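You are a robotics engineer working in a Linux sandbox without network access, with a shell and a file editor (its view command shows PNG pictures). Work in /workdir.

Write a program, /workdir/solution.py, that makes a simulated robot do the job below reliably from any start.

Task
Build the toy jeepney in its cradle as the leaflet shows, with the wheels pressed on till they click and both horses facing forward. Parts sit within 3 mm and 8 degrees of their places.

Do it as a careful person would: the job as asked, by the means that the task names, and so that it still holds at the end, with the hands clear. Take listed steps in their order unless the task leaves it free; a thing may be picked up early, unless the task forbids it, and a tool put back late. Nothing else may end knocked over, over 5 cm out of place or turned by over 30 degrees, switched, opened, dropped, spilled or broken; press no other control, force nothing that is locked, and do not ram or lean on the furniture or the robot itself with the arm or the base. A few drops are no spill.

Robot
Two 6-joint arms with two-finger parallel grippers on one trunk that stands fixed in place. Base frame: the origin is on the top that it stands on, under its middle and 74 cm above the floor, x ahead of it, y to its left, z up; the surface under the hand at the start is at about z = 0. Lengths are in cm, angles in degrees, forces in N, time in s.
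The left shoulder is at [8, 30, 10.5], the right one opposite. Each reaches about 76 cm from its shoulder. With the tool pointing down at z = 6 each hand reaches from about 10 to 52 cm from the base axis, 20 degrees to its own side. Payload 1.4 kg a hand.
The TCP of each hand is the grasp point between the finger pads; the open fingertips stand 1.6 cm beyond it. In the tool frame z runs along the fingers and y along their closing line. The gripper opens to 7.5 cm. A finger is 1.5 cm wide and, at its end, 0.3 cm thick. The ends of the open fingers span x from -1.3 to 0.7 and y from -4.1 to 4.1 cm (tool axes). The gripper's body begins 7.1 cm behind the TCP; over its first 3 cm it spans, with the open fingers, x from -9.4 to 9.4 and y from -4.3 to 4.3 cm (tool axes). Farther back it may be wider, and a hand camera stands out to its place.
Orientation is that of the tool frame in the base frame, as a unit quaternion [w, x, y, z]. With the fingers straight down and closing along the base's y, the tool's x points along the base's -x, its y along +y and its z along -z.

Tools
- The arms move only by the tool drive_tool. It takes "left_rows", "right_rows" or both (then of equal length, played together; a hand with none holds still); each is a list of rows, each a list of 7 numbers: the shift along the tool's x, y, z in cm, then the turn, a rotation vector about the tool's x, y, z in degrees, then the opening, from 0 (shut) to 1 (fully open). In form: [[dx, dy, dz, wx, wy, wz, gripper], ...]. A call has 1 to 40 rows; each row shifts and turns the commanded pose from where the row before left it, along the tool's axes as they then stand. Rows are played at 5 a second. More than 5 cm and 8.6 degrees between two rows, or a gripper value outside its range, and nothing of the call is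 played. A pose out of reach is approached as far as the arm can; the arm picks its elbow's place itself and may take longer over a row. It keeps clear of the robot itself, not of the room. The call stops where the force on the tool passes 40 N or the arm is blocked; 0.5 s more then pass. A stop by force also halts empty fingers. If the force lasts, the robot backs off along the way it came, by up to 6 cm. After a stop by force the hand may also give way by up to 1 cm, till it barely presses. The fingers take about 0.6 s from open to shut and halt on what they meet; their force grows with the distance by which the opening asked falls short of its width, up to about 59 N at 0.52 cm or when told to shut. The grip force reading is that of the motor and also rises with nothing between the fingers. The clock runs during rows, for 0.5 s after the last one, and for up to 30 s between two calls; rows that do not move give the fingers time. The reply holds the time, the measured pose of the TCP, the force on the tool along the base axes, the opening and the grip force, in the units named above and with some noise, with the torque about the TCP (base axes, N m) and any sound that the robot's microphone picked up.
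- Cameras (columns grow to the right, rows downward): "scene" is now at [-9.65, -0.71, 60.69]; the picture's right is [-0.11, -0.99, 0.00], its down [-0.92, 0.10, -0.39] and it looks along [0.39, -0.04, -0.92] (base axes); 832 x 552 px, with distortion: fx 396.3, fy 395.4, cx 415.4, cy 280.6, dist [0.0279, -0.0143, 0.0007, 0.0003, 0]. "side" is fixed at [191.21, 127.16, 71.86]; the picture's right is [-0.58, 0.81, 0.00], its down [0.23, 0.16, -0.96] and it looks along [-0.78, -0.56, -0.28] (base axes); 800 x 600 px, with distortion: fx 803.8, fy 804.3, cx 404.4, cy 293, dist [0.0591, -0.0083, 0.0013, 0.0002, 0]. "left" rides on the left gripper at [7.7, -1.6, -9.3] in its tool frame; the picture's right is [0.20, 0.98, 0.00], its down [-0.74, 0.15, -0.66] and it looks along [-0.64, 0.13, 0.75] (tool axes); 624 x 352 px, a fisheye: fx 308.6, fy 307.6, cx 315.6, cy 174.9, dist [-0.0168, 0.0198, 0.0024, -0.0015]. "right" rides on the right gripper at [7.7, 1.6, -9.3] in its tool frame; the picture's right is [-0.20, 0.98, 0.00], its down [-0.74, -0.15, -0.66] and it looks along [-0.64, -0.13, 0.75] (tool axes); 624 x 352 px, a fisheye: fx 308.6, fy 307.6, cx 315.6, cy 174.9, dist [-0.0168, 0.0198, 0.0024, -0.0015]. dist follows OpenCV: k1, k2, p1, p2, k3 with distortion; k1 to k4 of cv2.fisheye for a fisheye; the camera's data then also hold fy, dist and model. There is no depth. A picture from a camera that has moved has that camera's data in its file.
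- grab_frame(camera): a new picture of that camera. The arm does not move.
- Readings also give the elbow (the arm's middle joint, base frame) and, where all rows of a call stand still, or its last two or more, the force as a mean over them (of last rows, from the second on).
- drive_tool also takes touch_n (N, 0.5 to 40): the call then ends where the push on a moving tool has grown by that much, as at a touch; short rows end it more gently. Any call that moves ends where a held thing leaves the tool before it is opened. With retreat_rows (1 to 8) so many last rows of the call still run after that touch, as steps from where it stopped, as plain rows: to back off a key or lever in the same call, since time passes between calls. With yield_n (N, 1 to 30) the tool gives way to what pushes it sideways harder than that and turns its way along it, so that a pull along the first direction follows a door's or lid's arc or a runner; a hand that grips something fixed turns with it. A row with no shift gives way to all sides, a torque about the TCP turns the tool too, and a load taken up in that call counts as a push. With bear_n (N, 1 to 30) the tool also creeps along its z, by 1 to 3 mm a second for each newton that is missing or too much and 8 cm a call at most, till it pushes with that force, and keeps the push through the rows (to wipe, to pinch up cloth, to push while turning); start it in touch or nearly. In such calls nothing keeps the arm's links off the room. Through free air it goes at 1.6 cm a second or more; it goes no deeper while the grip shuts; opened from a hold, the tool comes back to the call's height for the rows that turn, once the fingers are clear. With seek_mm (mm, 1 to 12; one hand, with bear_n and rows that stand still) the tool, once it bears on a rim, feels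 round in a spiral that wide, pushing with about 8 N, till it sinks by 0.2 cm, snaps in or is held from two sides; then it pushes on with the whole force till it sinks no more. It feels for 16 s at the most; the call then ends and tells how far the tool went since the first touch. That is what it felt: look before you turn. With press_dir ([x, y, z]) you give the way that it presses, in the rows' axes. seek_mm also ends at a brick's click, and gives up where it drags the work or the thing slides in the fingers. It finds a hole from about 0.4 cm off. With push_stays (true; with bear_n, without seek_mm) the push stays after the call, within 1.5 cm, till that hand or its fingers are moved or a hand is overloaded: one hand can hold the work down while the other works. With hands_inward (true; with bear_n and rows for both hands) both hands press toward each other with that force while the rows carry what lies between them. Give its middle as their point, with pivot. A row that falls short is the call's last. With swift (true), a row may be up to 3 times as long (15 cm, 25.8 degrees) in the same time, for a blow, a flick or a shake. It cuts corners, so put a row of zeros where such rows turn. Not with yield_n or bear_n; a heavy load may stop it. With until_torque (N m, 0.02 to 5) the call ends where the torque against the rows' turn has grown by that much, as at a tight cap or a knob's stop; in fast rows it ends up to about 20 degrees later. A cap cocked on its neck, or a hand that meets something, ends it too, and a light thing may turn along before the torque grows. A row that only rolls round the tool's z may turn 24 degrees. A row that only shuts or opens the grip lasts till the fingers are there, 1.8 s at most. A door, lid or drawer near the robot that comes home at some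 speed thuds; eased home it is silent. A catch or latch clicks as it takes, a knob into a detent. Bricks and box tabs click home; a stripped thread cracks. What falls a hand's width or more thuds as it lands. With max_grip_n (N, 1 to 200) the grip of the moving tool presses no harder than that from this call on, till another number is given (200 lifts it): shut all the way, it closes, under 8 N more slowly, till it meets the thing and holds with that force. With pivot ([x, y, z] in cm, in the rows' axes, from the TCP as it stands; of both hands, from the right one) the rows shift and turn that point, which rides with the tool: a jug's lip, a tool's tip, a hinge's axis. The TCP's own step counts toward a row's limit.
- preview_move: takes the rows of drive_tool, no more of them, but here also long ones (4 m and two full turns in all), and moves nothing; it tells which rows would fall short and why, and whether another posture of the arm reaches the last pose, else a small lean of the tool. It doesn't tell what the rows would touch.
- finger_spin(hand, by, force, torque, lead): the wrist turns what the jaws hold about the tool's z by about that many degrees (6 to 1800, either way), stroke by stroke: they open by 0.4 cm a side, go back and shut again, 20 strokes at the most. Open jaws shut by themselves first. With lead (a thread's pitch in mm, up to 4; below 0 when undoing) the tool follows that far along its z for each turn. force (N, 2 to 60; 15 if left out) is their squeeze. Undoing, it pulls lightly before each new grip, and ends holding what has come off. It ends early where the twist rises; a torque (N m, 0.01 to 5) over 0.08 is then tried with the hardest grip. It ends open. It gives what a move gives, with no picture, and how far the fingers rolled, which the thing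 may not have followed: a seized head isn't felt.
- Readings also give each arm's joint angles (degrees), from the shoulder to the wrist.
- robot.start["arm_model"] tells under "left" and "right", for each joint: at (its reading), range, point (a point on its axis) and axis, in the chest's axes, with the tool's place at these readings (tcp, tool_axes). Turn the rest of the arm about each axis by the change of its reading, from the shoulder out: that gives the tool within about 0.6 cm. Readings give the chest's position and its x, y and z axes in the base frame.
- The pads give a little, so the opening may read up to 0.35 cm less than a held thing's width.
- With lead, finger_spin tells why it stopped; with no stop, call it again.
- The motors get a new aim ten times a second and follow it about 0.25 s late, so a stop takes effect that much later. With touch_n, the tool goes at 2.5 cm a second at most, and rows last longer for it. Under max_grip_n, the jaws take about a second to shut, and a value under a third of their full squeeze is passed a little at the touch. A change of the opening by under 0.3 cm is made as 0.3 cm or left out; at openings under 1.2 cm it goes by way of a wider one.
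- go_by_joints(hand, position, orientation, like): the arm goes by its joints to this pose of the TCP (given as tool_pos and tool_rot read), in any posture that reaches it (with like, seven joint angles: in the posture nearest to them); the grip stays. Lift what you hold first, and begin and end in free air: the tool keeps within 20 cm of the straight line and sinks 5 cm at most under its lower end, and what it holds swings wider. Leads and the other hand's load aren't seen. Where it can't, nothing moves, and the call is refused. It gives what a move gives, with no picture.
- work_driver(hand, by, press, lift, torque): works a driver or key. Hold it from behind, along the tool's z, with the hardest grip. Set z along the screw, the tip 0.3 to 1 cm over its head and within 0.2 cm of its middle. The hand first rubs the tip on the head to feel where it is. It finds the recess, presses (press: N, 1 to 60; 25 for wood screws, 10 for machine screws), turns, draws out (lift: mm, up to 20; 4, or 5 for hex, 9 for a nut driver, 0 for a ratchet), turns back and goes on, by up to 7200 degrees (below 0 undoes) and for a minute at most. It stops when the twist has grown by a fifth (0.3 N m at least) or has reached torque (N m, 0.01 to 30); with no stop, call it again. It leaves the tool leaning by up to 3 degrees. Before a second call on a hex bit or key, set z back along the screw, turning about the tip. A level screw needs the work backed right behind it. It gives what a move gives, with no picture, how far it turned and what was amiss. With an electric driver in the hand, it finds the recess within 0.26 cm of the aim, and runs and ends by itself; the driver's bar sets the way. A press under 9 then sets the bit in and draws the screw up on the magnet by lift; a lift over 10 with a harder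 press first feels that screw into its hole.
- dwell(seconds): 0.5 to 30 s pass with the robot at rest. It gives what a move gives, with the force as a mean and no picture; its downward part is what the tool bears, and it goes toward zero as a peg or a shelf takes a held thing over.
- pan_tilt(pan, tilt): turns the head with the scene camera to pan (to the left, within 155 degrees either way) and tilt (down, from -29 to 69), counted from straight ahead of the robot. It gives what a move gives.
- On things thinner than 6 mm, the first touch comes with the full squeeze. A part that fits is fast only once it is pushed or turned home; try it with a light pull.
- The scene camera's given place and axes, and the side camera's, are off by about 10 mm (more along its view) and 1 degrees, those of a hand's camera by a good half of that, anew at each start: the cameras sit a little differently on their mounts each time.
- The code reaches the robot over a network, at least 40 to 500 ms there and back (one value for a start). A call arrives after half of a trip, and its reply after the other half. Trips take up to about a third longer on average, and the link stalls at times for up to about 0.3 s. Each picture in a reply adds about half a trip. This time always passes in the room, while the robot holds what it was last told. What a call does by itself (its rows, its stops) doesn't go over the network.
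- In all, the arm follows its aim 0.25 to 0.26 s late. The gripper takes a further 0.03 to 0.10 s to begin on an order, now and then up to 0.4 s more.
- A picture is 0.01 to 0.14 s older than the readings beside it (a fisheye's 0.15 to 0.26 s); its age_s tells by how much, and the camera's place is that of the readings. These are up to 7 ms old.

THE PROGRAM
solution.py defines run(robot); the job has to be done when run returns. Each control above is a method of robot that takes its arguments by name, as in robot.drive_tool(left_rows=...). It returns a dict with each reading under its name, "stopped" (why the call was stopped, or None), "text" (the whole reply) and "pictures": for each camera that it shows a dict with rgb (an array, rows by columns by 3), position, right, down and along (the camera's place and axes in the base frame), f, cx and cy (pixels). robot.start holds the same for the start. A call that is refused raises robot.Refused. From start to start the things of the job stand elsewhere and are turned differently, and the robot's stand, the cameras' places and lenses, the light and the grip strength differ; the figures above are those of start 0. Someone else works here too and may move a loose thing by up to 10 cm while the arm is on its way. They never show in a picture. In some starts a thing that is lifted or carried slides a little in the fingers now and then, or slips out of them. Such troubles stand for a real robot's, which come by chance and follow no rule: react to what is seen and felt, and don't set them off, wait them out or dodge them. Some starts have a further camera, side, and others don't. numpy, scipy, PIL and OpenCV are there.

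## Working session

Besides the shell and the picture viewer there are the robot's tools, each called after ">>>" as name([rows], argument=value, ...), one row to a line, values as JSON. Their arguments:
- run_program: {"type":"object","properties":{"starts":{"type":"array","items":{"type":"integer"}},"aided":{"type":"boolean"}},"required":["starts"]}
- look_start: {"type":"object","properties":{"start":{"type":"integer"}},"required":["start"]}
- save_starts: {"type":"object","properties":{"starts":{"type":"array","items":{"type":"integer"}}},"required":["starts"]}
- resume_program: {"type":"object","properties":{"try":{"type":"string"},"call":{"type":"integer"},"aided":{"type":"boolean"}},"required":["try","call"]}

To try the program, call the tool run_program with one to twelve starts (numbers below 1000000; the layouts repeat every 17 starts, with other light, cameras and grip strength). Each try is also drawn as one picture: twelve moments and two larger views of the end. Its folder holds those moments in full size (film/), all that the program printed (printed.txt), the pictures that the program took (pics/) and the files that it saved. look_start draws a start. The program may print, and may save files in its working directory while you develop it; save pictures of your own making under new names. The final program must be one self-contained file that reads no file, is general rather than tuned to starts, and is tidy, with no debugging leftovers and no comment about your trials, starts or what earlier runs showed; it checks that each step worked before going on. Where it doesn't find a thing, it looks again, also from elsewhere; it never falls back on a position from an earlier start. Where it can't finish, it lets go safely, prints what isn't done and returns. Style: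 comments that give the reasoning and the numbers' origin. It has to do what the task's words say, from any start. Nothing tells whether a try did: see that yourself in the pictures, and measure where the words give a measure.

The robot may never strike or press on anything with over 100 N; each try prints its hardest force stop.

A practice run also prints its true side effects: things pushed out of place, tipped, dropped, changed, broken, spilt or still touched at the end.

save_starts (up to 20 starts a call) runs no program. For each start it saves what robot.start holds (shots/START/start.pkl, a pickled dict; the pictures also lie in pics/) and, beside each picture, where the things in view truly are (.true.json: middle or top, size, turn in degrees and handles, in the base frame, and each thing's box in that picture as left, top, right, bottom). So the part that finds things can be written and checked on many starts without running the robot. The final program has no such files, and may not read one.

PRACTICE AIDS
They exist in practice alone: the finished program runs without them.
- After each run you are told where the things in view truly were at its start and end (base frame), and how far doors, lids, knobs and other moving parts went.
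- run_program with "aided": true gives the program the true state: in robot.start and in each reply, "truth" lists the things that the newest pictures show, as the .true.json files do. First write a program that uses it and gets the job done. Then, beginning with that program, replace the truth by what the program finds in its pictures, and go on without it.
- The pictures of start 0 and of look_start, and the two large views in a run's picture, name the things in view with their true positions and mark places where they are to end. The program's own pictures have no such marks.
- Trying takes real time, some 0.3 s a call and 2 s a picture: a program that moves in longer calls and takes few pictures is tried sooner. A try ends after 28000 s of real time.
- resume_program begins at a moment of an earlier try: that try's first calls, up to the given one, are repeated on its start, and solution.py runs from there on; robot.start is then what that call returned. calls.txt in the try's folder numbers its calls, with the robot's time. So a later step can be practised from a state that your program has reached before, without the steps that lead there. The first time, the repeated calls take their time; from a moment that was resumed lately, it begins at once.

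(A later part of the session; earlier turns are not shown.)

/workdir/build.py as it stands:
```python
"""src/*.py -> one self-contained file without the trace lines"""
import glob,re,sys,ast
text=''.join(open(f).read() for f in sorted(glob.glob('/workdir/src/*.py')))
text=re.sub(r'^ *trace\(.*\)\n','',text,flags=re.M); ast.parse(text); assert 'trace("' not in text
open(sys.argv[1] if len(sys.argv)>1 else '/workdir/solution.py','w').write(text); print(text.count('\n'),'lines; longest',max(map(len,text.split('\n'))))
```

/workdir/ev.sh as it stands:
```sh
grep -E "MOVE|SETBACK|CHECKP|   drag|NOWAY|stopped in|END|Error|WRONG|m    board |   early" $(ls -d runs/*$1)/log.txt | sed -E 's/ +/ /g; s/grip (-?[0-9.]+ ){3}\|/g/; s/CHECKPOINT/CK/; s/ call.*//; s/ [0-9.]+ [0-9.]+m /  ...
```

```bash
cd /workdir && diff -rq src src_023 | grep -v pycache; cat solution.py | head -40; ls | head -80; free -m
```

```text
import sys,os; sys.path.insert(0,'/workdir')
os.environ['OMP_NUM_THREADS']=os.environ['OPENBLAS_NUM_THREADS']='1'
import devrun,load
from devrun import *
cv2.setNumThreads(1)
def run(robot):
    devrun.STOP_IF_LOST=True; main(robot,None,72)
STOPBG
__pycache__
bg.sh
build.py
cal1.pkl
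cal1.py
cal2.py
cal3.pkl
cal3.py
crop.py
dev.py
devrun.py
dl.sh
ds.py
dumps.py
e1.py
e130.py
e131.py
e132.py
e140.py
e141.py
e2.py
e3.py
e4.py
ed.py
endpose.py
ev.sh
fake.py
far.py
fr.pkl
fr2.pkl
gen1.py
gen2.py
hops.py
hp0.py
hp1.py
hp2.py
hp3.py
ins.py
kerr.py
kin.py
lay.py
leaf.py
load.py
looks.py
mem.txt
mj.py
mk_sign.py
mkds.py
mksv.py
mont.py
o1.txt
o2.txt
ov.py
par.pkl
path1.pkl
path2.pkl
pecks.py
pics
plot.py
pm.py
pool.pkl
pre.py
rec.py
rect.py
replay.py
runs
seg.sh
shots
sol_019.py
sol_021.py
sol_main.py
solution.py
src
src_011
src_012
src_013
src_014
src_015
               total        used        free      shared  buff/cache   available
Mem:            3984         383        2900          13         978        3601
Swap:              0           0           0
```

```bash
cd /workdir && cat bg.sh && export OMP_NUM_THREADS=1 OPENBLAS_NUM_THREADS=1 && python build.py /tmp/tidy_023.py && python -m py_compile /tmp/tidy_023.py && awk 'length>120' /tmp/tidy_023.py | wc -l; wc -l /tmp/tidy_023.py; rm -f STOPBG; nohup bash bg.sh 1000 1030 >/dev/null 2>&1 &
```

```text
# bg.sh first last [opts] : fake runs in the background while memory allows
export OMP_NUM_THREADS=1 OPENBLAS_NUM_THREADS=1
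for k in $(seq $1 $2); do
  [ -e /workdir/STOPBG ] && exit
  nice -n 19 timeout 1500 python fake.py $k ${@:3} 2>&1 | grep -v "is in place" | tr '\n' ' ' | cut -c1-900 >> /workdir/bg.txt & p=$!
  while kill -0 $p 2>/dev/null; do
  done
done
2840 lines; longest 139
44
2840 /tmp/tidy_023.py
```

>>> run_program(starts=[204,206,207,208,209,211,213,214,216,217,218,220], aided=true)

```text
start 204: the program ran to its end; ended at 1172 s after 549 calls; force stops 0; side effects: none; picture: runs/023_start204/film.png
truly, at the start (base frame, cm): side panel middle [37.3, 23.8, 3.9], turned -50.0 degrees; toy horse middle [46.6, 14.0, 2.6], turned 40.0 degrees; toy bench middle [60.1, 12.7, 1.1], turned 65.0 degrees; side panel middle [8.5, -16.2, 3.9], turned -42.0 degrees; toy horse middle [18.1, -25.6, 2.6], turned -132.0 degrees; toy bench middle [59.3, 21.9, 1.1], turned -135.0 degrees; windscreen middle [40.7, 9.0, 3.9], turned -50.0 degrees; toy bonnet middle [39.5, 42.0, 2.0], turned -93.0 degrees; toy roof middle [-9.7, -25.1, 1.5], turned -150.0 degrees; route sign middle [36.2, 4.0, 1.3], turned -144.0 degrees; toy wheel middle [28.4, 21.9, 3.0], turned -50.0 degrees; toy wheel middle [33.9, 15.4, 3.0], turned -50.0 degrees; toy wheel middle [10.6, -7.3, 3.0], turned 138.0 degrees; toy wheel middle [17.0, -13.0, 3.0], turned 138.0 degrees; parts board middle [36.8, 18.1, 0.8], turned -140.0 degrees; jeepney leaflet middle [43.5, -23.8, 13.3], turned -134.0 degrees
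truly, at the end (base frame, cm): side panel middle [34.5, -1.1, 7.9], turned -45.0 degrees; toy horse middle [22.6, 8.0, 10.0], turned -45.0 degrees; toy bench middle [34.5, -3.4, 5.9], turned -44.0 degrees; side panel middle [29.6, -6.2, 7.9], turned -45.0 degrees; toy horse middle [20.3, 5.7, 10.0], turned -45.0 degrees; toy bench middle [31.8, -6.1, 5.9], turned 136.0 degrees; windscreen middle [26.0, 2.3, 7.9], turned -45.0 degrees; toy bonnet middle [22.9, 5.4, 6.8], turned -45.0 degrees; toy roof middle [31.4, -3.0, 11.9], turned -45.0 degrees; route sign middle [26.3, 2.0, 12.9], turned -45.0 degrees; toy wheel middle [26.3, 9.1, 3.0], turned -45.0 degrees; toy wheel middle [37.7, -2.1, 3.0], turned -45.0 degrees; toy wheel middle [19.2, 1.9, 3.0], turned 135.0 degrees
The wheel is in place.
The wheel is in place.
The wheel is in place.
The wheel is in place.
The bench is in place.
The bench is in place.
Setback with the windscreen: the windscreen can't be taken as planned.
The windscreen is in place.
The bonnet is in place.
Setback with the panel: the panel does not sit right.
Setback with the panel: no free way.
The panel is in place.
The panel is in place.
The roof is in place.
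The sign is in place.
The horse is in place.
The horse is in place.
The jeepney is built.

start 206: the program ran to its end; ended at 964 s after 538 calls; force stops 0; side effects: none; picture: runs/023_start206/film.png
truly, at the start (base frame, cm): side panel middle [54.2, 37.0, 3.9], turned -44.0 degrees; toy horse middle [64.5, 28.2, 2.6], turned 46.0 degrees; toy bench middle [56.9, 12.0, 1.1], turned 158.0 degrees; side panel middle [21.6, 2.3, 3.9], turned -43.0 degrees; toy horse middle [31.0, -7.4, 2.6], turned -133.0 degrees; toy bench middle [76.0, 17.6, 1.1], turned -127.0 degrees; windscreen middle [59.2, 22.6, 3.9], turned -44.0 degrees; toy bonnet middle [74.8, 37.4, 2.0], turned 136.0 degrees; toy roof middle [18.6, -16.8, 1.5], turned -79.0 degrees; route sign middle [45.2, 25.2, 1.3], turned 67.0 degrees; toy wheel middle [45.6, 34.1, 3.0], turned -43.0 degrees; toy wheel middle [51.8, 28.3, 3.0], turned -43.0 degrees; toy wheel middle [23.9, 11.1, 3.0], turned 137.0 degrees; toy wheel middle [30.1, 5.3, 3.0], turned 137.0 degrees; jeepney chassis middle [43.2, 13.4, 3.8], turned -45.0 degrees; parts board middle [54.4, 31.3, 0.8], turned -134.0 degrees
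truly, at the end (base frame, cm): side panel middle [48.7, 13.0, 7.9], turned -44.0 degrees; toy horse middle [36.6, 22.1, 10.0], turned -45.0 degrees; toy bench middle [48.6, 10.8, 5.9], turned 136.0 degrees; side panel middle [43.7, 7.9, 7.9], turned -44.0 degrees; toy horse middle [34.4, 19.8, 10.0], turned -45.0 degrees; toy bench middle [46.0, 8.0, 5.9], turned 136.0 degrees; windscreen middle [40.1, 16.4, 7.9], turned -44.0 degrees; toy bonnet middle [37.0, 19.5, 6.8], turned -45.0 degrees; toy roof middle [45.6, 11.1, 11.9], turned -44.0 degrees; route sign middle [40.5, 16.1, 12.9], turned 135.0 degrees; toy wheel middle [40.4, 23.2, 3.0], turned -44.0 degrees; toy wheel middle [51.8, 12.0, 3.0], turned 134.0 degrees; toy wheel middle [33.3, 16.0, 3.0], turned 136.0 degrees; toy wheel middle [44.7, 4.8, 3.0], turned -44.0 degrees
The wheel is in place.
Setback with the wheel: out of reach.
Setback with the wheel: the left board is not where it was.
The wheel is in place.
The wheel is in place.
The wheel is in place.
Setback with the bench: the bench sits in the fingers otherwise than planned.
The bench is in place.
The bench is in place.
The windscreen is in place.
The bonnet is in place.
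The panel is in place.
The panel is in place.
Setback with the roof: the roof is not where it was.
The roof is in place.
The sign is in place.
The horse is in place.
The horse is in place.
The jeepney is built.

start 207: the program ran to its end; ended at 1123 s after 619 calls; force stops 0; side effects: none; picture: runs/023_start207/film.png
truly, at the start (base frame, cm): side panel middle [58.2, 33.5, 3.9], turned -55.0 degrees; toy horse middle [66.6, 22.9, 2.6], turned 35.0 degrees; toy bench middle [79.4, 28.9, 1.1], turned -64.0 degrees; side panel middle [24.1, 1.7, 3.9], turned -45.0 degrees; toy horse middle [33.2, -8.3, 2.6], turned -135.0 degrees; toy bench middle [79.2, 47.6, 1.1], turned 165.0 degrees; windscreen middle [60.3, 18.4, 3.9], turned -55.0 degrees; toy bonnet middle [42.8, 55.9, 2.0], turned -21.0 degrees; toy roof middle [26.3, -17.3, 1.5], turned 121.0 degrees; route sign middle [33.5, 28.8, 1.3], turned -151.0 degrees; toy wheel middle [49.2, 32.3, 3.0], turned -55.0 degrees; toy wheel middle [54.1, 25.4, 3.0], turned -55.0 degrees; toy wheel middle [26.8, 10.4, 3.0], turned 135.0 degrees; toy wheel middle [32.8, 4.4, 3.0], turned 135.0 degrees; jeepney chassis middle [46.7, 16.9, 3.8], turned -45.0 degrees; parts board middle [57.3, 27.9, 0.8], turned -145.0 degrees
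truly, at the end (base frame, cm): side panel middle [52.2, 16.6, 7.9], turned -45.0 degrees; toy horse middle [40.2, 25.7, 10.0], turned -45.0 degrees; toy bench middle [49.5, 11.6, 5.9], turned 135.0 degrees; side panel middle [47.2, 11.5, 7.9], turned -45.0 degrees; toy horse middle [38.0, 23.4, 10.0], turned -45.0 degrees; toy bench middle [52.1, 14.3, 5.9], turned 135.0 degrees; windscreen middle [43.6, 20.1, 7.9], turned -45.0 degrees; toy bonnet middle [40.5, 23.1, 6.8], turned -45.0 degrees; toy roof middle [49.1, 14.7, 11.9], turned -45.0 degrees; route sign middle [44.1, 19.8, 12.9], turned -45.0 degrees; toy wheel middle [44.0, 26.9, 3.0], turned -45.0 degrees; toy wheel middle [55.4, 15.6, 3.0], turned -45.0 degrees; toy wheel middle [36.9, 19.7, 3.0], turned 135.0 degrees; toy wheel middle [48.2, 8.4, 3.0], turned -45.0 degrees
The wheel is in place.
Setback with the wheel: the wheel can't be taken as planned.
Setback with the wheel: the wheel does not go into its place.
The wheel is in place.
The wheel is in place.
The wheel is in place.
Setback with the bench: the bench sits in the fingers otherwise than planned.
Setback with the bench: the bench is not where it was.
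The bench is in place.
The bench is in place.
The windscreen is in place.
The bonnet is in place.
The panel is in place.
The panel is in place.
The roof is in place.
The sign is in place.
The horse is in place.
The horse is in place.
The jeepney is built.

start 208: the program ran to its end; ended at 850 s after 411 calls; force stops 0; side effects: none; picture: runs/023_start208/film.png
truly, at the start (base frame, cm): side panel middle [55.0, 45.1, 3.9], turned -45.0 degrees; toy horse middle [65.0, 36.1, 2.6], turned 45.0 degrees; toy bench middle [54.7, 23.9, 1.1], turned 114.0 degrees; side panel middle [25.9, 4.1, 3.9], turned -27.0 degrees; toy horse middle [37.6, -2.7, 2.6], turned -117.0 degrees; toy bench middle [66.4, 46.4, 1.1], turned 149.0 degrees; windscreen middle [59.6, 30.6, 3.9], turned -45.0 degrees; toy bonnet middle [56.1, 61.3, 2.0], turned 63.0 degrees; toy roof middle [16.4, -8.4, 1.5], turned -51.0 degrees; route sign middle [41.9, 9.8, 1.8], turned -58.0 degrees; toy wheel middle [46.3, 42.5, 3.0], turned -45.0 degrees; toy wheel middle [52.3, 36.5, 3.0], turned -45.0 degrees; toy wheel middle [25.8, 13.2, 3.0], turned 153.0 degrees; toy wheel middle [33.3, 9.3, 3.0], turned 153.0 degrees; parts board middle [31.3, 5.8, 0.8], turned -117.0 degrees; jeepney leaflet middle [59.7, -2.1, 13.3], turned -133.0 degrees
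truly, at the end (base frame, cm): side panel middle [48.8, 20.0, 7.9], turned -45.0 degrees; toy horse middle [36.8, 29.0, 10.0], turned -45.0 degrees; toy bench middle [45.9, 15.0, 5.9], turned 135.0 degrees; side panel middle [43.7, 14.9, 7.9], turned -45.0 degrees; toy horse middle [34.4, 26.7, 10.0], turned -45.0 degrees; toy bench middle [48.6, 17.8, 5.9], turned 135.0 degrees; windscreen middle [40.1, 23.5, 7.9], turned -45.0 degrees; toy bonnet middle [37.0, 26.5, 6.8], turned -45.0 degrees; toy roof middle [45.6, 18.1, 11.9], turned -45.0 degrees; route sign middle [40.6, 23.1, 12.9], turned -44.0 degrees; toy wheel middle [40.5, 30.3, 3.0], turned -45.0 degrees; toy wheel middle [51.9, 19.0, 3.0], turned -45.0 degrees; toy wheel middle [33.3, 23.0, 3.0], turned 135.0 degrees; toy wheel middle [44.7, 11.8, 3.0], turned 135.0 degrees
The wheel is in place.
The wheel is in place.
The wheel is in place.
The wheel is in place.
The bench is in place.
The bench is in place.
The windscreen is in place.
The bonnet is in place.
The panel is in place.
The panel is in place.
The roof is in place.
The sign is in place.
The horse is in place.
The horse is in place.
The jeepney is built.

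start 209: the program ran to its end; ended at 847 s after 450 calls; force stops 0; side effects: none; picture: runs/023_start209/film.png
truly, at the start (base frame, cm): side panel middle [51.8, 39.0, 3.9], turned -48.0 degrees; toy horse middle [61.3, 29.4, 2.6], turned 42.0 degrees; toy bench middle [36.6, 60.5, 1.1], turned -164.0 degrees; side panel middle [17.2, 9.4, 3.9], turned -46.0 degrees; toy horse middle [26.1, -0.8, 2.6], turned -136.0 degrees; toy bench middle [68.2, 43.1, 1.1], turned 90.0 degrees; windscreen middle [55.6, 24.3, 3.9], turned -48.0 degrees; toy bonnet middle [76.9, 56.3, 2.0], turned 143.0 degrees; toy roof middle [11.8, -11.7, 1.5], turned 21.0 degrees; route sign middle [20.8, 10.0, 2.1], turned -146.0 degrees; toy wheel middle [43.0, 36.9, 3.0], turned -48.0 degrees; toy wheel middle [48.6, 30.5, 3.0], turned -48.0 degrees; toy wheel middle [20.0, 18.0, 3.0], turned 134.0 degrees; toy wheel middle [25.9, 11.9, 3.0], turned 134.0 degrees; jeepney leaflet middle [61.1, 1.2, 13.3], turned -134.0 degrees; parts board middle [22.9, 9.3, 0.8], turned -136.0 degrees
truly, at the end (base frame, cm): side panel middle [48.7, 20.1, 7.9], turned -45.0 degrees; toy horse middle [36.7, 29.1, 10.0], turned -45.0 degrees; toy bench middle [45.9, 15.0, 5.9], turned 136.0 degrees; side panel middle [43.7, 15.0, 7.9], turned -45.0 degrees; toy horse middle [34.4, 26.9, 10.0], turned -45.0 degrees; toy bench middle [48.6, 17.9, 5.9], turned -45.0 degrees; windscreen middle [40.0, 23.6, 7.9], turned -45.0 degrees; toy bonnet middle [37.0, 26.6, 6.8], turned -44.0 degrees; toy roof middle [45.5, 18.3, 11.9], turned -45.0 degrees; route sign middle [40.4, 23.3, 12.9], turned -45.0 degrees; toy wheel middle [40.4, 30.3, 3.0], turned -44.0 degrees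; toy wheel middle [51.8, 19.1, 3.0], turned 135.0 degrees; toy wheel middle [33.3, 23.1, 3.0], turned 135.0 degrees; toy wheel middle [44.7, 11.8, 3.0], turned 135.0 degrees
The wheel is in place.
The wheel is in place.
The wheel is in place.
The wheel is in place.
The bench is in place.
The bench is in place.
The windscreen is in place.
The bonnet is in place.
The panel is in place.
The panel is in place.
The roof is in place.
The sign is in place.
The horse is in place.
The horse is in place.
The jeepney is built.

start 211: the program ran to its end; ended at 736 s after 407 calls; force stops 0; side effects: none; picture: runs/023_start211/film.png
truly, at the start (base frame, cm): side panel middle [27.9, 53.2, 3.9], turned 5.0 degrees; toy horse middle [41.3, 55.0, 2.6], turned 95.0 degrees; toy bench middle [42.6, 38.1, 1.1], turned 162.0 degrees; side panel middle [22.6, -1.5, 3.9], turned 11.0 degrees; toy horse middle [36.0, 0.5, 2.6], turned -79.0 degrees; toy bench middle [52.6, 59.4, 1.1], turned 69.0 degrees; windscreen middle [41.9, 47.3, 3.9], turned 5.0 degrees; toy bonnet middle [9.0, 59.0, 2.0], turned -122.0 degrees; toy roof middle [43.2, -21.1, 1.5], turned 62.0 degrees; route sign middle [38.0, 15.6, 1.3], turned 64.0 degrees; toy wheel middle [24.3, 44.9, 3.0], turned 5.0 degrees; toy wheel middle [32.8, 45.6, 3.0], turned 5.0 degrees; toy wheel middle [16.9, 5.5, 3.0], turned -169.0 degrees; toy wheel middle [25.2, 7.2, 3.0], turned -169.0 degrees; parts board middle [32.2, 49.5, 0.8], turned -85.0 degrees; parts board middle [25.8, 3.2, 0.8], turned -79.0 degrees
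truly, at the end (base frame, cm): side panel middle [40.2, 28.6, 7.9], turned 1.0 degrees; toy horse middle [25.3, 26.5, 10.0], turned 0.0 degrees; toy bench middle [41.8, 27.0, 5.9], turned -180.0 degrees; side panel middle [40.3, 21.5, 7.9], turned 0.0 degrees; toy horse middle [25.3, 23.4, 10.0], turned 1.0 degrees; toy bench middle [41.8, 23.1, 5.9], turned 0.0 degrees; windscreen middle [31.7, 24.9, 7.9], turned 1.0 degrees; toy bonnet middle [27.3, 24.9, 6.8], turned 1.0 degrees; toy roof middle [39.3, 25.2, 11.9], turned 1.0 degrees; route sign middle [32.2, 25.1, 12.9], turned 1.0 degrees; toy wheel middle [27.1, 30.0, 3.0], turned 1.0 degrees; toy wheel middle [43.1, 30.2, 3.0], turned 1.0 degrees; toy wheel middle [27.2, 19.8, 3.0], turned -179.0 degrees
The wheel is in place.
The wheel is in place.
The wheel is in place.
The wheel is in place.
Setback with the bench: the bench is not where it was.
The bench is in place.
The bench is in place.
The windscreen is in place.
The bonnet is in place.
The panel is in place.
The panel is in place.
The roof is in place.
The sign is in place.
The horse is in place.
The horse is in place.
The jeepney is built.

start 213: the program ran to its end; ended at 806 s after 461 calls; force stops 0; side effects: none; picture: runs/023_start213/film.png
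truly, at the start (base frame, cm): side panel middle [53.4, 43.2, 3.9], turned -45.0 degrees; toy horse middle [63.5, 34.2, 2.6], turned 45.0 degrees; toy bench middle [61.0, 49.3, 1.1], turned -24.0 degrees; side panel middle [25.4, 7.4, 3.9], turned -26.0 degrees; toy horse middle [37.2, 0.7, 2.6], turned -116.0 degrees; toy bench middle [54.1, 21.7, 1.1], turned -42.0 degrees; windscreen middle [58.1, 28.7, 3.9], turned -45.0 degrees; toy bonnet middle [76.1, 41.0, 2.0], turned 29.0 degrees; toy roof middle [20.1, -15.9, 1.5], turned 46.0 degrees; route sign middle [15.5, 1.8, 1.3], turned 7.0 degrees; toy wheel middle [44.7, 40.5, 3.0], turned -45.0 degrees; toy wheel middle [50.8, 34.6, 3.0], turned -45.0 degrees; toy wheel middle [25.1, 16.4, 3.0], turned 154.0 degrees; toy wheel middle [32.7, 12.7, 3.0], turned 154.0 degrees; parts board middle [30.8, 9.2, 0.8], turned -116.0 degrees; jeepney leaflet middle [63.1, -1.8, 13.3], turned -137.0 degrees
truly, at the end (base frame, cm): side panel middle [48.7, 20.0, 7.9], turned -45.0 degrees; toy horse middle [36.7, 29.0, 10.0], turned -45.0 degrees; toy bench middle [48.7, 17.8, 5.9], turned -45.0 degrees; side panel middle [43.7, 15.0, 7.9], turned -44.0 degrees; toy horse middle [34.4, 26.7, 10.0], turned -45.0 degrees; toy bench middle [45.9, 15.1, 5.9], turned -44.0 degrees; windscreen middle [40.1, 23.5, 7.9], turned -45.0 degrees; toy bonnet middle [37.0, 26.5, 6.8], turned -45.0 degrees; toy roof middle [45.5, 18.2, 11.9], turned -45.0 degrees; route sign middle [40.5, 23.2, 12.9], turned 135.0 degrees; toy wheel middle [40.4, 30.3, 3.0], turned -44.0 degrees; toy wheel middle [51.8, 19.1, 3.0], turned -44.0 degrees; toy wheel middle [33.3, 23.0, 3.0], turned 136.0 degrees; toy wheel middle [44.7, 11.8,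 3.0], turned 136.0 degrees
The wheel is in place.
The wheel is in place.
The wheel is in place.
The wheel is in place.
The bench is in place.
The bench is in place.
The windscreen is in place.
The bonnet is in place.
Setback with the panel: the panel does not sit right.
The panel is in place.
The panel is in place.
The roof is in place.
The sign is in place.
The horse is in place.
The horse is in place.
The jeepney is built.

start 214: the program ran to its end; ended at 754 s after 442 calls; force stops 0; side effects: none; picture: runs/023_start214/film.png
truly, at the start (base frame, cm): side panel middle [30.2, 57.5, 3.9], turned -3.0 degrees; toy horse middle [43.7, 57.4, 2.6], turned 87.0 degrees; toy bench middle [37.7, 67.3, 1.1], turned -3.0 degrees; side panel middle [29.9, 10.3, 3.9], turned -1.0 degrees; toy horse middle [43.4, 9.2, 2.6], turned -91.0 degrees; toy bench middle [40.1, 75.7, 1.1], turned 96.0 degrees; windscreen middle [43.3, 49.7, 3.9], turned -3.0 degrees; toy bonnet middle [21.1, 73.2, 2.0], turned 113.0 degrees; toy roof middle [21.6, -5.1, 1.5], turned 132.0 degrees; route sign middle [37.4, 26.5, 1.3], turned -147.0 degrees; toy wheel middle [25.5, 49.7, 3.0], turned -3.0 degrees; toy wheel middle [33.9, 49.3, 3.0], turned -3.0 degrees; toy wheel middle [25.8, 18.4, 3.0], turned 178.0 degrees; toy wheel middle [34.3, 18.2, 3.0], turned 178.0 degrees; parts board middle [34.0, 53.3, 0.8], turned -93.0 degrees; jeepney chassis middle [31.1, 35.0, 3.8], turned 0.0 degrees
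truly, at the end (base frame, cm): side panel middle [35.2, 38.6, 7.9], turned 1.0 degrees; toy horse middle [20.3, 36.5, 10.0], turned 0.0 degrees; toy bench middle [36.8, 37.0, 5.9], turned 0.0 degrees; side panel middle [35.3, 31.5, 7.9], turned 0.0 degrees; toy horse middle [20.4, 33.3, 10.0], turned 0.0 degrees; toy bench middle [36.7, 33.1, 5.9], turned -180.0 degrees; windscreen middle [26.7, 35.0, 7.9], turned 1.0 degrees; toy bonnet middle [22.3, 34.9, 6.8], turned 0.0 degrees; toy roof middle [34.4, 35.0, 11.9], turned 1.0 degrees; route sign middle [27.3, 34.9, 12.9], turned -180.0 degrees; toy wheel middle [22.1, 40.1, 3.0], turned 0.0 degrees; toy wheel middle [38.1, 40.2, 3.0], turned 0.0 degrees; toy wheel middle [22.2, 29.9, 3.0], turned -180.0 degrees; toy wheel middle [38.2, 30.0, 3.0], turned -180.0 degrees
The wheel is in place.
The wheel is in place.
The wheel is in place.
The wheel is in place.
The bench is in place.
Setback with the bench: the bench is not where it was.
The bench is in place.
The windscreen is in place.
The bonnet is in place.
The panel is in place.
The panel is in place.
Setback with the roof: the roof does not sit right.
Setback with the roof: the roof does not lie right on the walls.
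The roof is in place.
The sign is in place.
The horse is in place.
The horse is in place.
The jeepney is built.

start 216: the program ran to its end; ended at 837 s after 427 calls; force stops 0; side effects: none; picture: runs/023_start216/film.png
truly, at the start (base frame, cm): side panel middle [21.9, 52.7, 3.9], turned -3.0 degrees; toy horse middle [35.4, 52.7, 2.6], turned 87.0 degrees; toy bench middle [10.0, 68.9, 1.1], turned 137.0 degrees; side panel middle [24.7, 12.5, 3.9], turned 6.0 degrees; toy horse middle [38.2, 13.1, 2.6], turned -84.0 degrees; toy bench middle [21.3, 75.6, 1.1], turned -10.0 degrees; windscreen middle [35.0, 45.1, 3.9], turned -3.0 degrees; toy bonnet middle [28.2, 63.8, 2.0], turned -171.0 degrees; toy roof middle [15.3, -2.9, 1.5], turned 134.0 degrees; route sign middle [29.8, 4.7, 1.3], turned 129.0 degrees; toy wheel middle [17.2, 45.0, 3.0], turned -3.0 degrees; toy wheel middle [25.7, 44.5, 3.0], turned -3.0 degrees; toy wheel middle [19.7, 20.0, 3.0], turned -175.0 degrees; toy wheel middle [28.1, 20.9, 3.0], turned -175.0 degrees; jeepney leaflet middle [53.3, 30.2, 13.3], turned -89.0 degrees; jeepney chassis middle [26.1, 35.0, 3.8], turned 0.0 degrees
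truly, at the end (base frame, cm): side panel middle [30.2, 38.6, 7.9], turned 1.0 degrees; toy horse middle [15.3, 36.5, 10.0], turned -1.0 degrees; toy bench middle [31.8, 33.1, 5.9], turned 1.0 degrees; side panel middle [30.3, 31.5, 7.9], turned 1.0 degrees; toy horse middle [15.3, 33.3, 10.0], turned -2.0 degrees; toy bench middle [31.8, 37.0, 5.9], turned -179.0 degrees; windscreen middle [21.8, 35.0, 7.9], turned 1.0 degrees; toy bonnet middle [17.3, 34.9, 6.8], turned -1.0 degrees; toy roof middle [29.4, 35.0, 11.9], turned 1.0 degrees; route sign middle [22.3, 34.9, 12.9], turned -180.0 degrees; toy wheel middle [17.2, 40.0, 3.0], turned 1.0 degrees; toy wheel middle [33.2, 40.2, 3.0], turned 1.0 degrees; toy wheel middle [17.3, 29.8, 3.0], turned -179.0 degrees; toy wheel middle [33.3, 30.0, 3.0], turned -179.0 degrees
The wheel is in place.
The wheel is in place.
The wheel is in place.
The wheel is in place.
The bench is in place.
The bench is in place.
The windscreen is in place.
The bonnet is in place.
The panel is in place.
The panel is in place.
The roof is in place.
The sign is in place.
The horse is in place.
The horse is in place.
The jeepney is built.

start 217: the program ran to its end; ended at 1167 s after 564 calls; force stops 0; side effects: none; picture: runs/023_start217/film.png
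truly, at the start (base frame, cm): side panel middle [50.8, 49.5, 3.9], turned -50.0 degrees; toy horse middle [60.0, 39.5, 2.6], turned 40.0 degrees; toy bench middle [65.9, 28.3, 1.1], turned -46.0 degrees; side panel middle [21.8, 11.1, 3.9], turned -39.0 degrees; toy horse middle [31.8, 2.0, 2.6], turned -129.0 degrees; toy bench middle [73.9, 51.6, 1.1], turned -48.0 degrees; windscreen middle [54.0, 34.6, 3.9], turned -50.0 degrees; toy bonnet middle [61.9, 51.9, 2.0], turned -129.0 degrees; toy roof middle [20.8, -14.3, 1.5], turned -141.0 degrees; route sign middle [25.7, 24.4, 0.4], turned 152.0 degrees; toy wheel middle [41.9, 47.6, 3.0], turned -50.0 degrees; toy wheel middle [47.3, 41.1, 3.0], turned -50.0 degrees; toy wheel middle [23.6, 20.0, 3.0], turned 141.0 degrees; toy wheel middle [30.1, 14.7, 3.0], turned 141.0 degrees; parts board middle [50.3, 43.8, 0.8], turned -140.0 degrees; jeepney leaflet middle [62.1, -0.9, 13.3], turned -140.0 degrees
truly, at the end (base frame, cm): side panel middle [48.7, 20.0, 7.9], turned -45.0 degrees; toy horse middle [36.9, 29.2, 10.0], turned -45.0 degrees; toy bench middle [48.6, 17.9, 5.9], turned -45.0 degrees; side panel middle [43.7, 15.0, 7.9], turned -45.0 degrees; toy horse middle [34.6, 26.9, 10.0], turned -45.0 degrees; toy bench middle [45.9, 15.1, 5.9], turned -45.0 degrees; windscreen middle [40.1, 23.6, 7.9], turned -45.0 degrees; toy bonnet middle [37.1, 26.7, 6.8], turned -45.0 degrees; toy roof middle [45.5, 18.1, 11.9], turned -45.0 degrees; route sign middle [40.5, 23.2, 12.9], turned 135.0 degrees; toy wheel middle [40.5, 30.4, 3.0], turned -45.0 degrees; toy wheel middle [51.8, 19.0, 2.9], turned 135.0 degrees; toy wheel middle [33.3, 23.2, 3.0], turned 135.0 degrees; toy wheel middle [44.7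, 11.9, 3.0], turned 135.0 degrees
The wheel is in place.
The wheel is in place.
The wheel is in place.
The wheel is in place.
Setback with the bench: the arm was stopped.
The bench is in place.
The bench is in place.
The windscreen is in place.
The bonnet is in place.
The panel is in place.
The panel is in place.
The roof is in place.
Setback with the sign: the sign does not sit right.
The sign is in place.
The roof is in place.
The horse is in place.
The horse is in place.
The jeepney is built.

start 218: the program ran to its end; ended at 957 s after 440 calls; force stops 0; side effects: none; picture: runs/023_start218/film.png
truly, at the start (base frame, cm): side panel middle [45.5, 20.0, 3.9], turned -42.0 degrees; toy horse middle [56.0, 11.5, 2.6], turned 48.0 degrees; toy bench middle [42.0, 34.7, 1.1], turned 108.0 degrees; side panel middle [12.4, -13.2, 3.9], turned -51.0 degrees; toy horse middle [20.3, -24.2, 2.6], turned -141.0 degrees; toy bench middle [74.8, 18.1, 1.1], turned 46.0 degrees; windscreen middle [50.8, 5.8, 3.9], turned -42.0 degrees; toy bonnet middle [55.2, 37.7, 2.0], turned -130.0 degrees; toy roof middle [-9.0, -22.3, 1.5], turned -127.0 degrees; route sign middle [5.2, 8.2, 1.3], turned 6.0 degrees; toy wheel middle [36.9, 16.9, 3.0], turned -42.0 degrees; toy wheel middle [43.3, 11.2, 3.0], turned -42.0 degrees; toy wheel middle [16.0, -4.9, 3.0], turned 129.0 degrees; toy wheel middle [21.3, -11.5, 3.0], turned 129.0 degrees; parts board middle [45.8, 14.3, 0.8], turned -132.0 degrees; jeepney chassis middle [29.1, -0.8, 3.8], turned -45.0 degrees
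truly, at the end (base frame, cm): side panel middle [34.6, -1.2, 7.9], turned -45.0 degrees; toy horse middle [22.5, 7.9, 10.0], turned -44.0 degrees; toy bench middle [34.6, -3.4, 5.9], turned 136.0 degrees; side panel middle [29.6, -6.3, 7.9], turned -44.0 degrees; toy horse middle [20.4, 5.5, 10.0], turned -44.0 degrees; toy bench middle [31.8, -6.1, 5.9], turned -44.0 degrees; windscreen middle [26.0, 2.3, 7.9], turned -44.0 degrees; toy bonnet middle [22.9, 5.3, 6.8], turned -44.0 degrees; toy roof middle [31.4, -3.1, 11.9], turned -44.0 degrees; route sign middle [26.2, 1.9, 12.9], turned -44.0 degrees; toy wheel middle [26.3, 9.1, 3.0], turned -44.0 degrees; toy wheel middle [37.7, -2.1, 3.0], turned 136.0 degrees; toy wheel middle [19.2, 1.8, 3.0], turned 136.0 degrees; toy wheel middle [30.6, -9.4, 3.0], turned -44.0 degrees
The wheel is in place.
The wheel is in place.
The wheel is in place.
The wheel is in place.
The bench is in place.
The bench is in place.
The windscreen is in place.
The bonnet is in place.
The panel is in place.
The panel is in place.
Setback with the roof: the roof does not sit right.
Setback with the roof: the roof does not lie right on the walls.
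The roof is in place.
The sign is in place.
The horse is in place.
The horse is in place.
The jeepney is built.

start 220: the program ran to its end; ended at 1068 s after 535 calls; force stops 0; side effects: none; picture: runs/023_start220/film.png
truly, at the start (base frame, cm): side panel middle [56.3, 33.2, 3.9], turned -50.0 degrees; toy horse middle [65.5, 23.3, 2.6], turned 40.0 degrees; toy bench middle [61.4, 42.3, 1.1], turned 113.0 degrees; side panel middle [14.6, 5.5, 3.9], turned -29.0 degrees; toy horse middle [26.1, -1.7, 2.6], turned -119.0 degrees; toy bench middle [80.7, 30.8, 1.1], turned 3.0 degrees; windscreen middle [59.7, 18.3, 3.9], turned -50.0 degrees; toy bonnet middle [68.6, 51.9, 2.0], turned 37.0 degrees; toy roof middle [24.4, -22.9, 1.5], turned 77.0 degrees; route sign middle [60.6, 8.7, 1.3], turned -35.0 degrees; toy wheel middle [47.4, 31.3, 3.0], turned -50.0 degrees; toy wheel middle [52.9, 24.8, 3.0], turned -50.0 degrees; toy wheel middle [14.8, 14.6, 3.0], turned 151.0 degrees; toy wheel middle [22.2, 10.5, 3.0], turned 151.0 degrees; jeepney chassis middle [43.2, 13.4, 3.8], turned -45.0 degrees; parts board middle [55.8, 27.5, 0.8], turned -140.0 degrees
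truly, at the end (base frame, cm): side panel middle [48.7, 13.0, 7.9], turned -44.0 degrees; toy horse middle [36.6, 22.0, 10.0], turned -45.0 degrees; toy bench middle [45.9, 8.0, 5.9], turned 136.0 degrees; side panel middle [43.8, 7.9, 7.9], turned -45.0 degrees; toy horse middle [34.4, 19.7, 10.0], turned -45.0 degrees; toy bench middle [48.6, 10.8, 5.9], turned -44.0 degrees; windscreen middle [40.1, 16.4, 7.9], turned -45.0 degrees; toy bonnet middle [37.0, 19.5, 6.8], turned -45.0 degrees; toy roof middle [45.6, 11.2, 11.9], turned -45.0 degrees; route sign middle [40.6, 16.2, 12.9], turned -45.0 degrees; toy wheel middle [40.5, 23.2, 3.0], turned -45.0 degrees; toy wheel middle [51.9, 12.0, 3.0], turned -45.0 degrees; toy wheel middle [33.3, 16.0, 3.0], turned 135.0 degrees; toy wheel middle [44.7, 4.8, 3.0], turned -45.0 degrees
The wheel is in place.
Setback with the wheel: the wheel sits in the fingers otherwise than planned.
The wheel is in place.
The wheel is in place.
The wheel is in place.
The bench is in place.
The bench is in place.
The windscreen is in place.
The bonnet is in place.
The panel is in place.
The panel is in place.
Setback with the roof: the roof does not sit right.
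Setback with the roof: the roof does not lie right on the walls.
The roof is in place.
The sign is in place.
The horse is in place.
The horse is in place.
The jeepney is built.
```

```bash
cd /workdir; touch STOPBG; cat bg.txt | fold -w 200 | head -60; cat endpose.py | head -50; cat build.py
```

```text
The jeepney is built. 1000 OK 174s robot 662s rss 341MB 202:HIT bench -1.0 | 252:HIT bench -1.1 
The jeepney is built. 1001 OK 282s robot 575s rss 355MB 203:HIT bench -1.1 
The jeepney is built. 1002 OK 169s robot 596s rss 353MB  
The jeepney is built. 1003 OK 146s robot 511s rss 347MB 175:HIT bench -1.0 
The jeepney is built. 1004 OK 164s robot 568s rss 348MB  
The jeepney is built. 1005 OK 132s robot 481s rss 345MB  
The jeepney is built. 1006 OK 174s robot 578s rss 349MB 274:HIT bonnet -0.2 
The jeepney is built. 1007 OK 258s robot 613s rss 325MB 1:HIT leaflet -0.7 
Setback with the bench: the fingers did not close on the bench. The jeepney is built. 1008 OK 189s robot 510s rss 357MB 1:HIT leaflet -1.6 | 151:HIT bench -1.0 | 175:LIMIT -1.00 | 469:LIMIT -1.00 
Setback with the horse: there is no way to bring the horse to its place. Setback with the horse: there is no way to bring the horse to its place. Setback with the horse: there is no way to bring the h
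orse to its place. Stopped, as there is no way to bring the horse to its place. Not in place: horse, horse. 1009 MISSING horse,horse 121s robot 484s rss 373MB  
Setback with the bench: the fingers did not close on the bench. The jeepney is built. 1010 OK 133s robot 528s rss 352MB 279:HIT bonnet -1.4 
Setback with the bench: the fingers did not close on the bench. The jeepney is built. 1011 OK 164s robot 546s rss 338MB 177:HIT bench -1.2 
The jeepney is built. 1012 OK 138s robot 556s rss 357MB 233:HIT bonnet -1.4 
The jeepney is built. 1014 OK 72s robot 475s rss 351MB  
# endpose.py RUNPREFIX : last seen true poses in the chassis frame (aided runs)
import sys,glob,numpy as np,pickle
for d in sorted(glob.glob(f'runs/{sys.argv[1]}*')):
    fh=open(d+'/rec.pkl','rb'); last={}; hist=[]; n=0
    while True:
        try: k,a,r=pickle.load(fh)
        except Exception: break
        for t in r.get('truth',[]):
            if 'chassis' in t['name']: ch=t
        for t in r.get('truth',[]):
            if 'winds' in t['name'] and n>20:
                y=np.radians(ch['yaw']); R=np.array([[np.cos(y),np.sin(y)],[-np.sin(y),np.cos(y)]]); p=R@(np.array(t['centre'][:2])-ch['centre'][:2])
                if abs(p[1])<1 and t['centre'][2]<8.05 and t['centre'][2]>7.5 and (not hist or abs(hist[-1][1]-p[0])>0.15): hist.append((n,round(p[0],1)))
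        n+=1
    print(d[5:],' '.join(f'{a}:{b}' for a,b in hist))
"""src/*.py -> one self-contained file without the trace lines"""
import glob,re,sys,ast
text=''.join(open(f).read() for f in sorted(glob.glob('/workdir/src/*.py')))
text=re.sub(r'^ *trace\(.*\)\n','',text,flags=re.M); ast.parse(text); assert 'trace("' not in text
open(sys.argv[1] if len(sys.argv)>1 else '/workdir/solution.py','w').write(text); print(text.count('\n'),'lines; longest',max(map(len,text.split('\n'))))
```

```bash
cd /workdir && for n in 204 207 217; do echo == $n; bash ev.sh 023_start$n | fold -w 220; done
```

```text
== 204
[0] 23 wheel L 0.5 >chassis;[1] 45 wheel L 1.1 >chassis;[2] 66 wheel L 1.5 >chassis;NOWAY L [-41.09 42.38 54.59 80.57 0.27 -83.9 ] [-95.55 20.15 91.07 57.55 13.53 38.31] clea;NOWAY L [-41.09 42.38 54.59 80.57 0.27 -83.9 
] [-95.55 20.15 91.07 57.55 13.53 38.31] clea;[3] 88 wheel L 3.0 >chassis;[4] 110 bench L 2.4 >chassis;[5] 132 bench L 5.1 sk 16 0 -3 >chassis;[6] 153 windscreen R 0.7 >chassis; 156 ! the windscreen can't be taken as pla
nned; 156 windscreen L 0.7 >chassis; 164 board 0.20 ;[7] 179 bonnet L 1.6 >chassis;[8] 206 early sign 0.24 2.65; 206 sign L 5.5 >table; 226 early horse 0.24 0.24; 226 early horse 0.20 0.20; 226 panel R 2.4 >chassis; 294 
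! the panel does not sit right; 294 panel L 0.4 >chassis;NOWAY L [-58.79 25.03 76.28 54.87 6.74 -12.32] [105. 2. 74. 79. 0. 0.] clear [0.27 4. ] ro;NOWAY L [-58.79 25.03 76.28 54.87 6.74 -12.32] [105. 2. 74. 79. 0. 0.] c
lear [0.27 4. ] ro;NOWAY L [-58.79 25.03 76.28 54.87 6.74 -12.32] [105. 2. 74. 79. 0. 0.] clear [0.27 4. ] ro; 318 ! no free way; 318 panel L 0.7 >chassis;NOWAY L [-58.79 25.03 76.28 54.87 6.74 -12.32] [-59.37 25.06 66.0
2 75.1 4.43 -13.44] clear;NOWAY L [-58.79 25.03 76.28 54.87 6.74 -12.32] [-59.37 25.06 66.02 75.1 4.43 -13.44] clear;[9] 344 panel L 0.5 >chassis;[10] 374 sign L 5.0 >table; 395 roof R 6.2 >table;NOWAY R [160.08 -29.65 1
42.92 62.61 7.58 -52.63] [ 87.17 29.85 81.27 70.57 10.24 -81.27] c; 419 roof L 0.9 >chassis;[11] 447 sign L 1.8 >roof;[12] 479 horse R 4.8 sk -8 0 1 >bonnet;[13] 500 horse L 0.3 >bonnet;[14]END real 3793.916126012802 cpu
 185.087723326;
== 207
[0] 23 wheel L 1.2 >chassis;[1] 44 windscreen L 10.9 >table; 50 board 5.72 1.03 -25.00 -10.00 1.33 -50.00 -10.00 2.65 0.00 0.00; 63 wheel L 3.4 >chassis; 65 ! the wheel can't be taken as planned; 65 wheel L 13.0 >left bo
ard; 85 wheel L 7.8 >chassis; 167 ! the wheel does not go into its place; 167 wheel L 13.8 sk -120 120 -17 >table; 177 wheel L 7.2 >chassis;[2] 199 wheel L 0.7 >chassis;[3] 220 wheel L 1.2 >chassis;[4] 241 drag 7.28 79.2
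9 28.31 3.00 -8.62 2.58 0.00 0.09 -0.71 3.00 -0.91 -2.39 1.62; 253 drag 5.71 75.14 24.04 1.72 -6.37 6.36 0.00 -7.45 -1.28 1.72 -0.98 -2.51 1.40; 265 bench L 10.5 sk -16 1 4 >chassis; 275 ! the bench sits in the fingers o
therwise than planned; 275 bench L 7.0 sk -174 0 47 >table; 284 bench L 1.2 >chassis; 288 ! the bench is not where it was; 291 bench L 2.1 >chassis;[5] 313 drag 6.81 77.50 47.64 2.87 -7.96 -4.19 0.00 1.55 -0.74 2.89 1.94
 -0.83 -0.83; 326 bench L 9.6 >table; 349 bench L 1.2 >chassis;[6] 370 windscreen L 0.4 >chassis;[7] 394 bonnet L 0.5 >chassis;[8] 418 early sign 0.07 0.07; 418 early horse 0.04 0.04; 418 early horse 2.86 inf; 418 horse 
L 11.4 >table; 438 panel L 0.5 >chassis;[9] 461 panel L 2.5 sk -8 0 3 >chassis;[10] 489 roof R 5.7 >table; 511 roof L 0.8 >chassis;[11] 536 sign L 1.3 >roof;[12] 563 horse L 1.0 >bonnet;[13] 580 horse L 0.2 >bonnet;[14]E
ND real 3740.018677711487 cpu 263.313306599;
== 217
[0] 20 wheel L 0.7 >chassis;[1] 40 wheel L 3.1 >chassis;[2] 64 wheel L 0.5 >chassis;[3] 89 wheel L 0.9 >chassis;[4] 112 bonnet L 7.0 >table; 135 drag 8.24 74.51 51.23 3.09 -8.61 -2.62 0.00 0.20 -0.53 3.09 -0.90 -2.49 1.5
3; 148 bench L 11.8 sk 6 0 5 >table; 149 ! the arm was stopped; 149 bench L 12.1 sk -16 1 4 >chassis;[5] 178 bench L 7.2 sk -15 0 5 >chassis;[6] 212 windscreen L 0.5 >chassis; 219 board 0.89 ;[7] 232 bonnet L 5.5 >table;
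 252 bonnet L 0.5 >chassis;[8] 272 early sign 3.31 3.31; 272 early horse 0.04 0.04; 272 early horse 0.89 0.89; 272 panel L 0.5 >chassis;[9] 301 panel L 2.5 sk -8 0 3 >chassis;[10] 332 roof L 2.7 >chassis;NOWAY L [-64.06 
39.65 69.77 63.77 -30.23 70.12] [-11.48 13.75 82.84 58.66 -16.27 25.2 ] cl;[11] 355 sign L 22.4 >table; 376 sign L 12.0 >roof; 439 ! the sign does not sit right; 439 sign L 2.0 >roof;[12] 471 WRONG roof; 471 roof L 0.5 >
chassis; 496 horse L 0.4 >bonnet;[13] 520 horse L 3.1 >bonnet;[14]END real 3669.875072002411 cpu 202.996595432;
```

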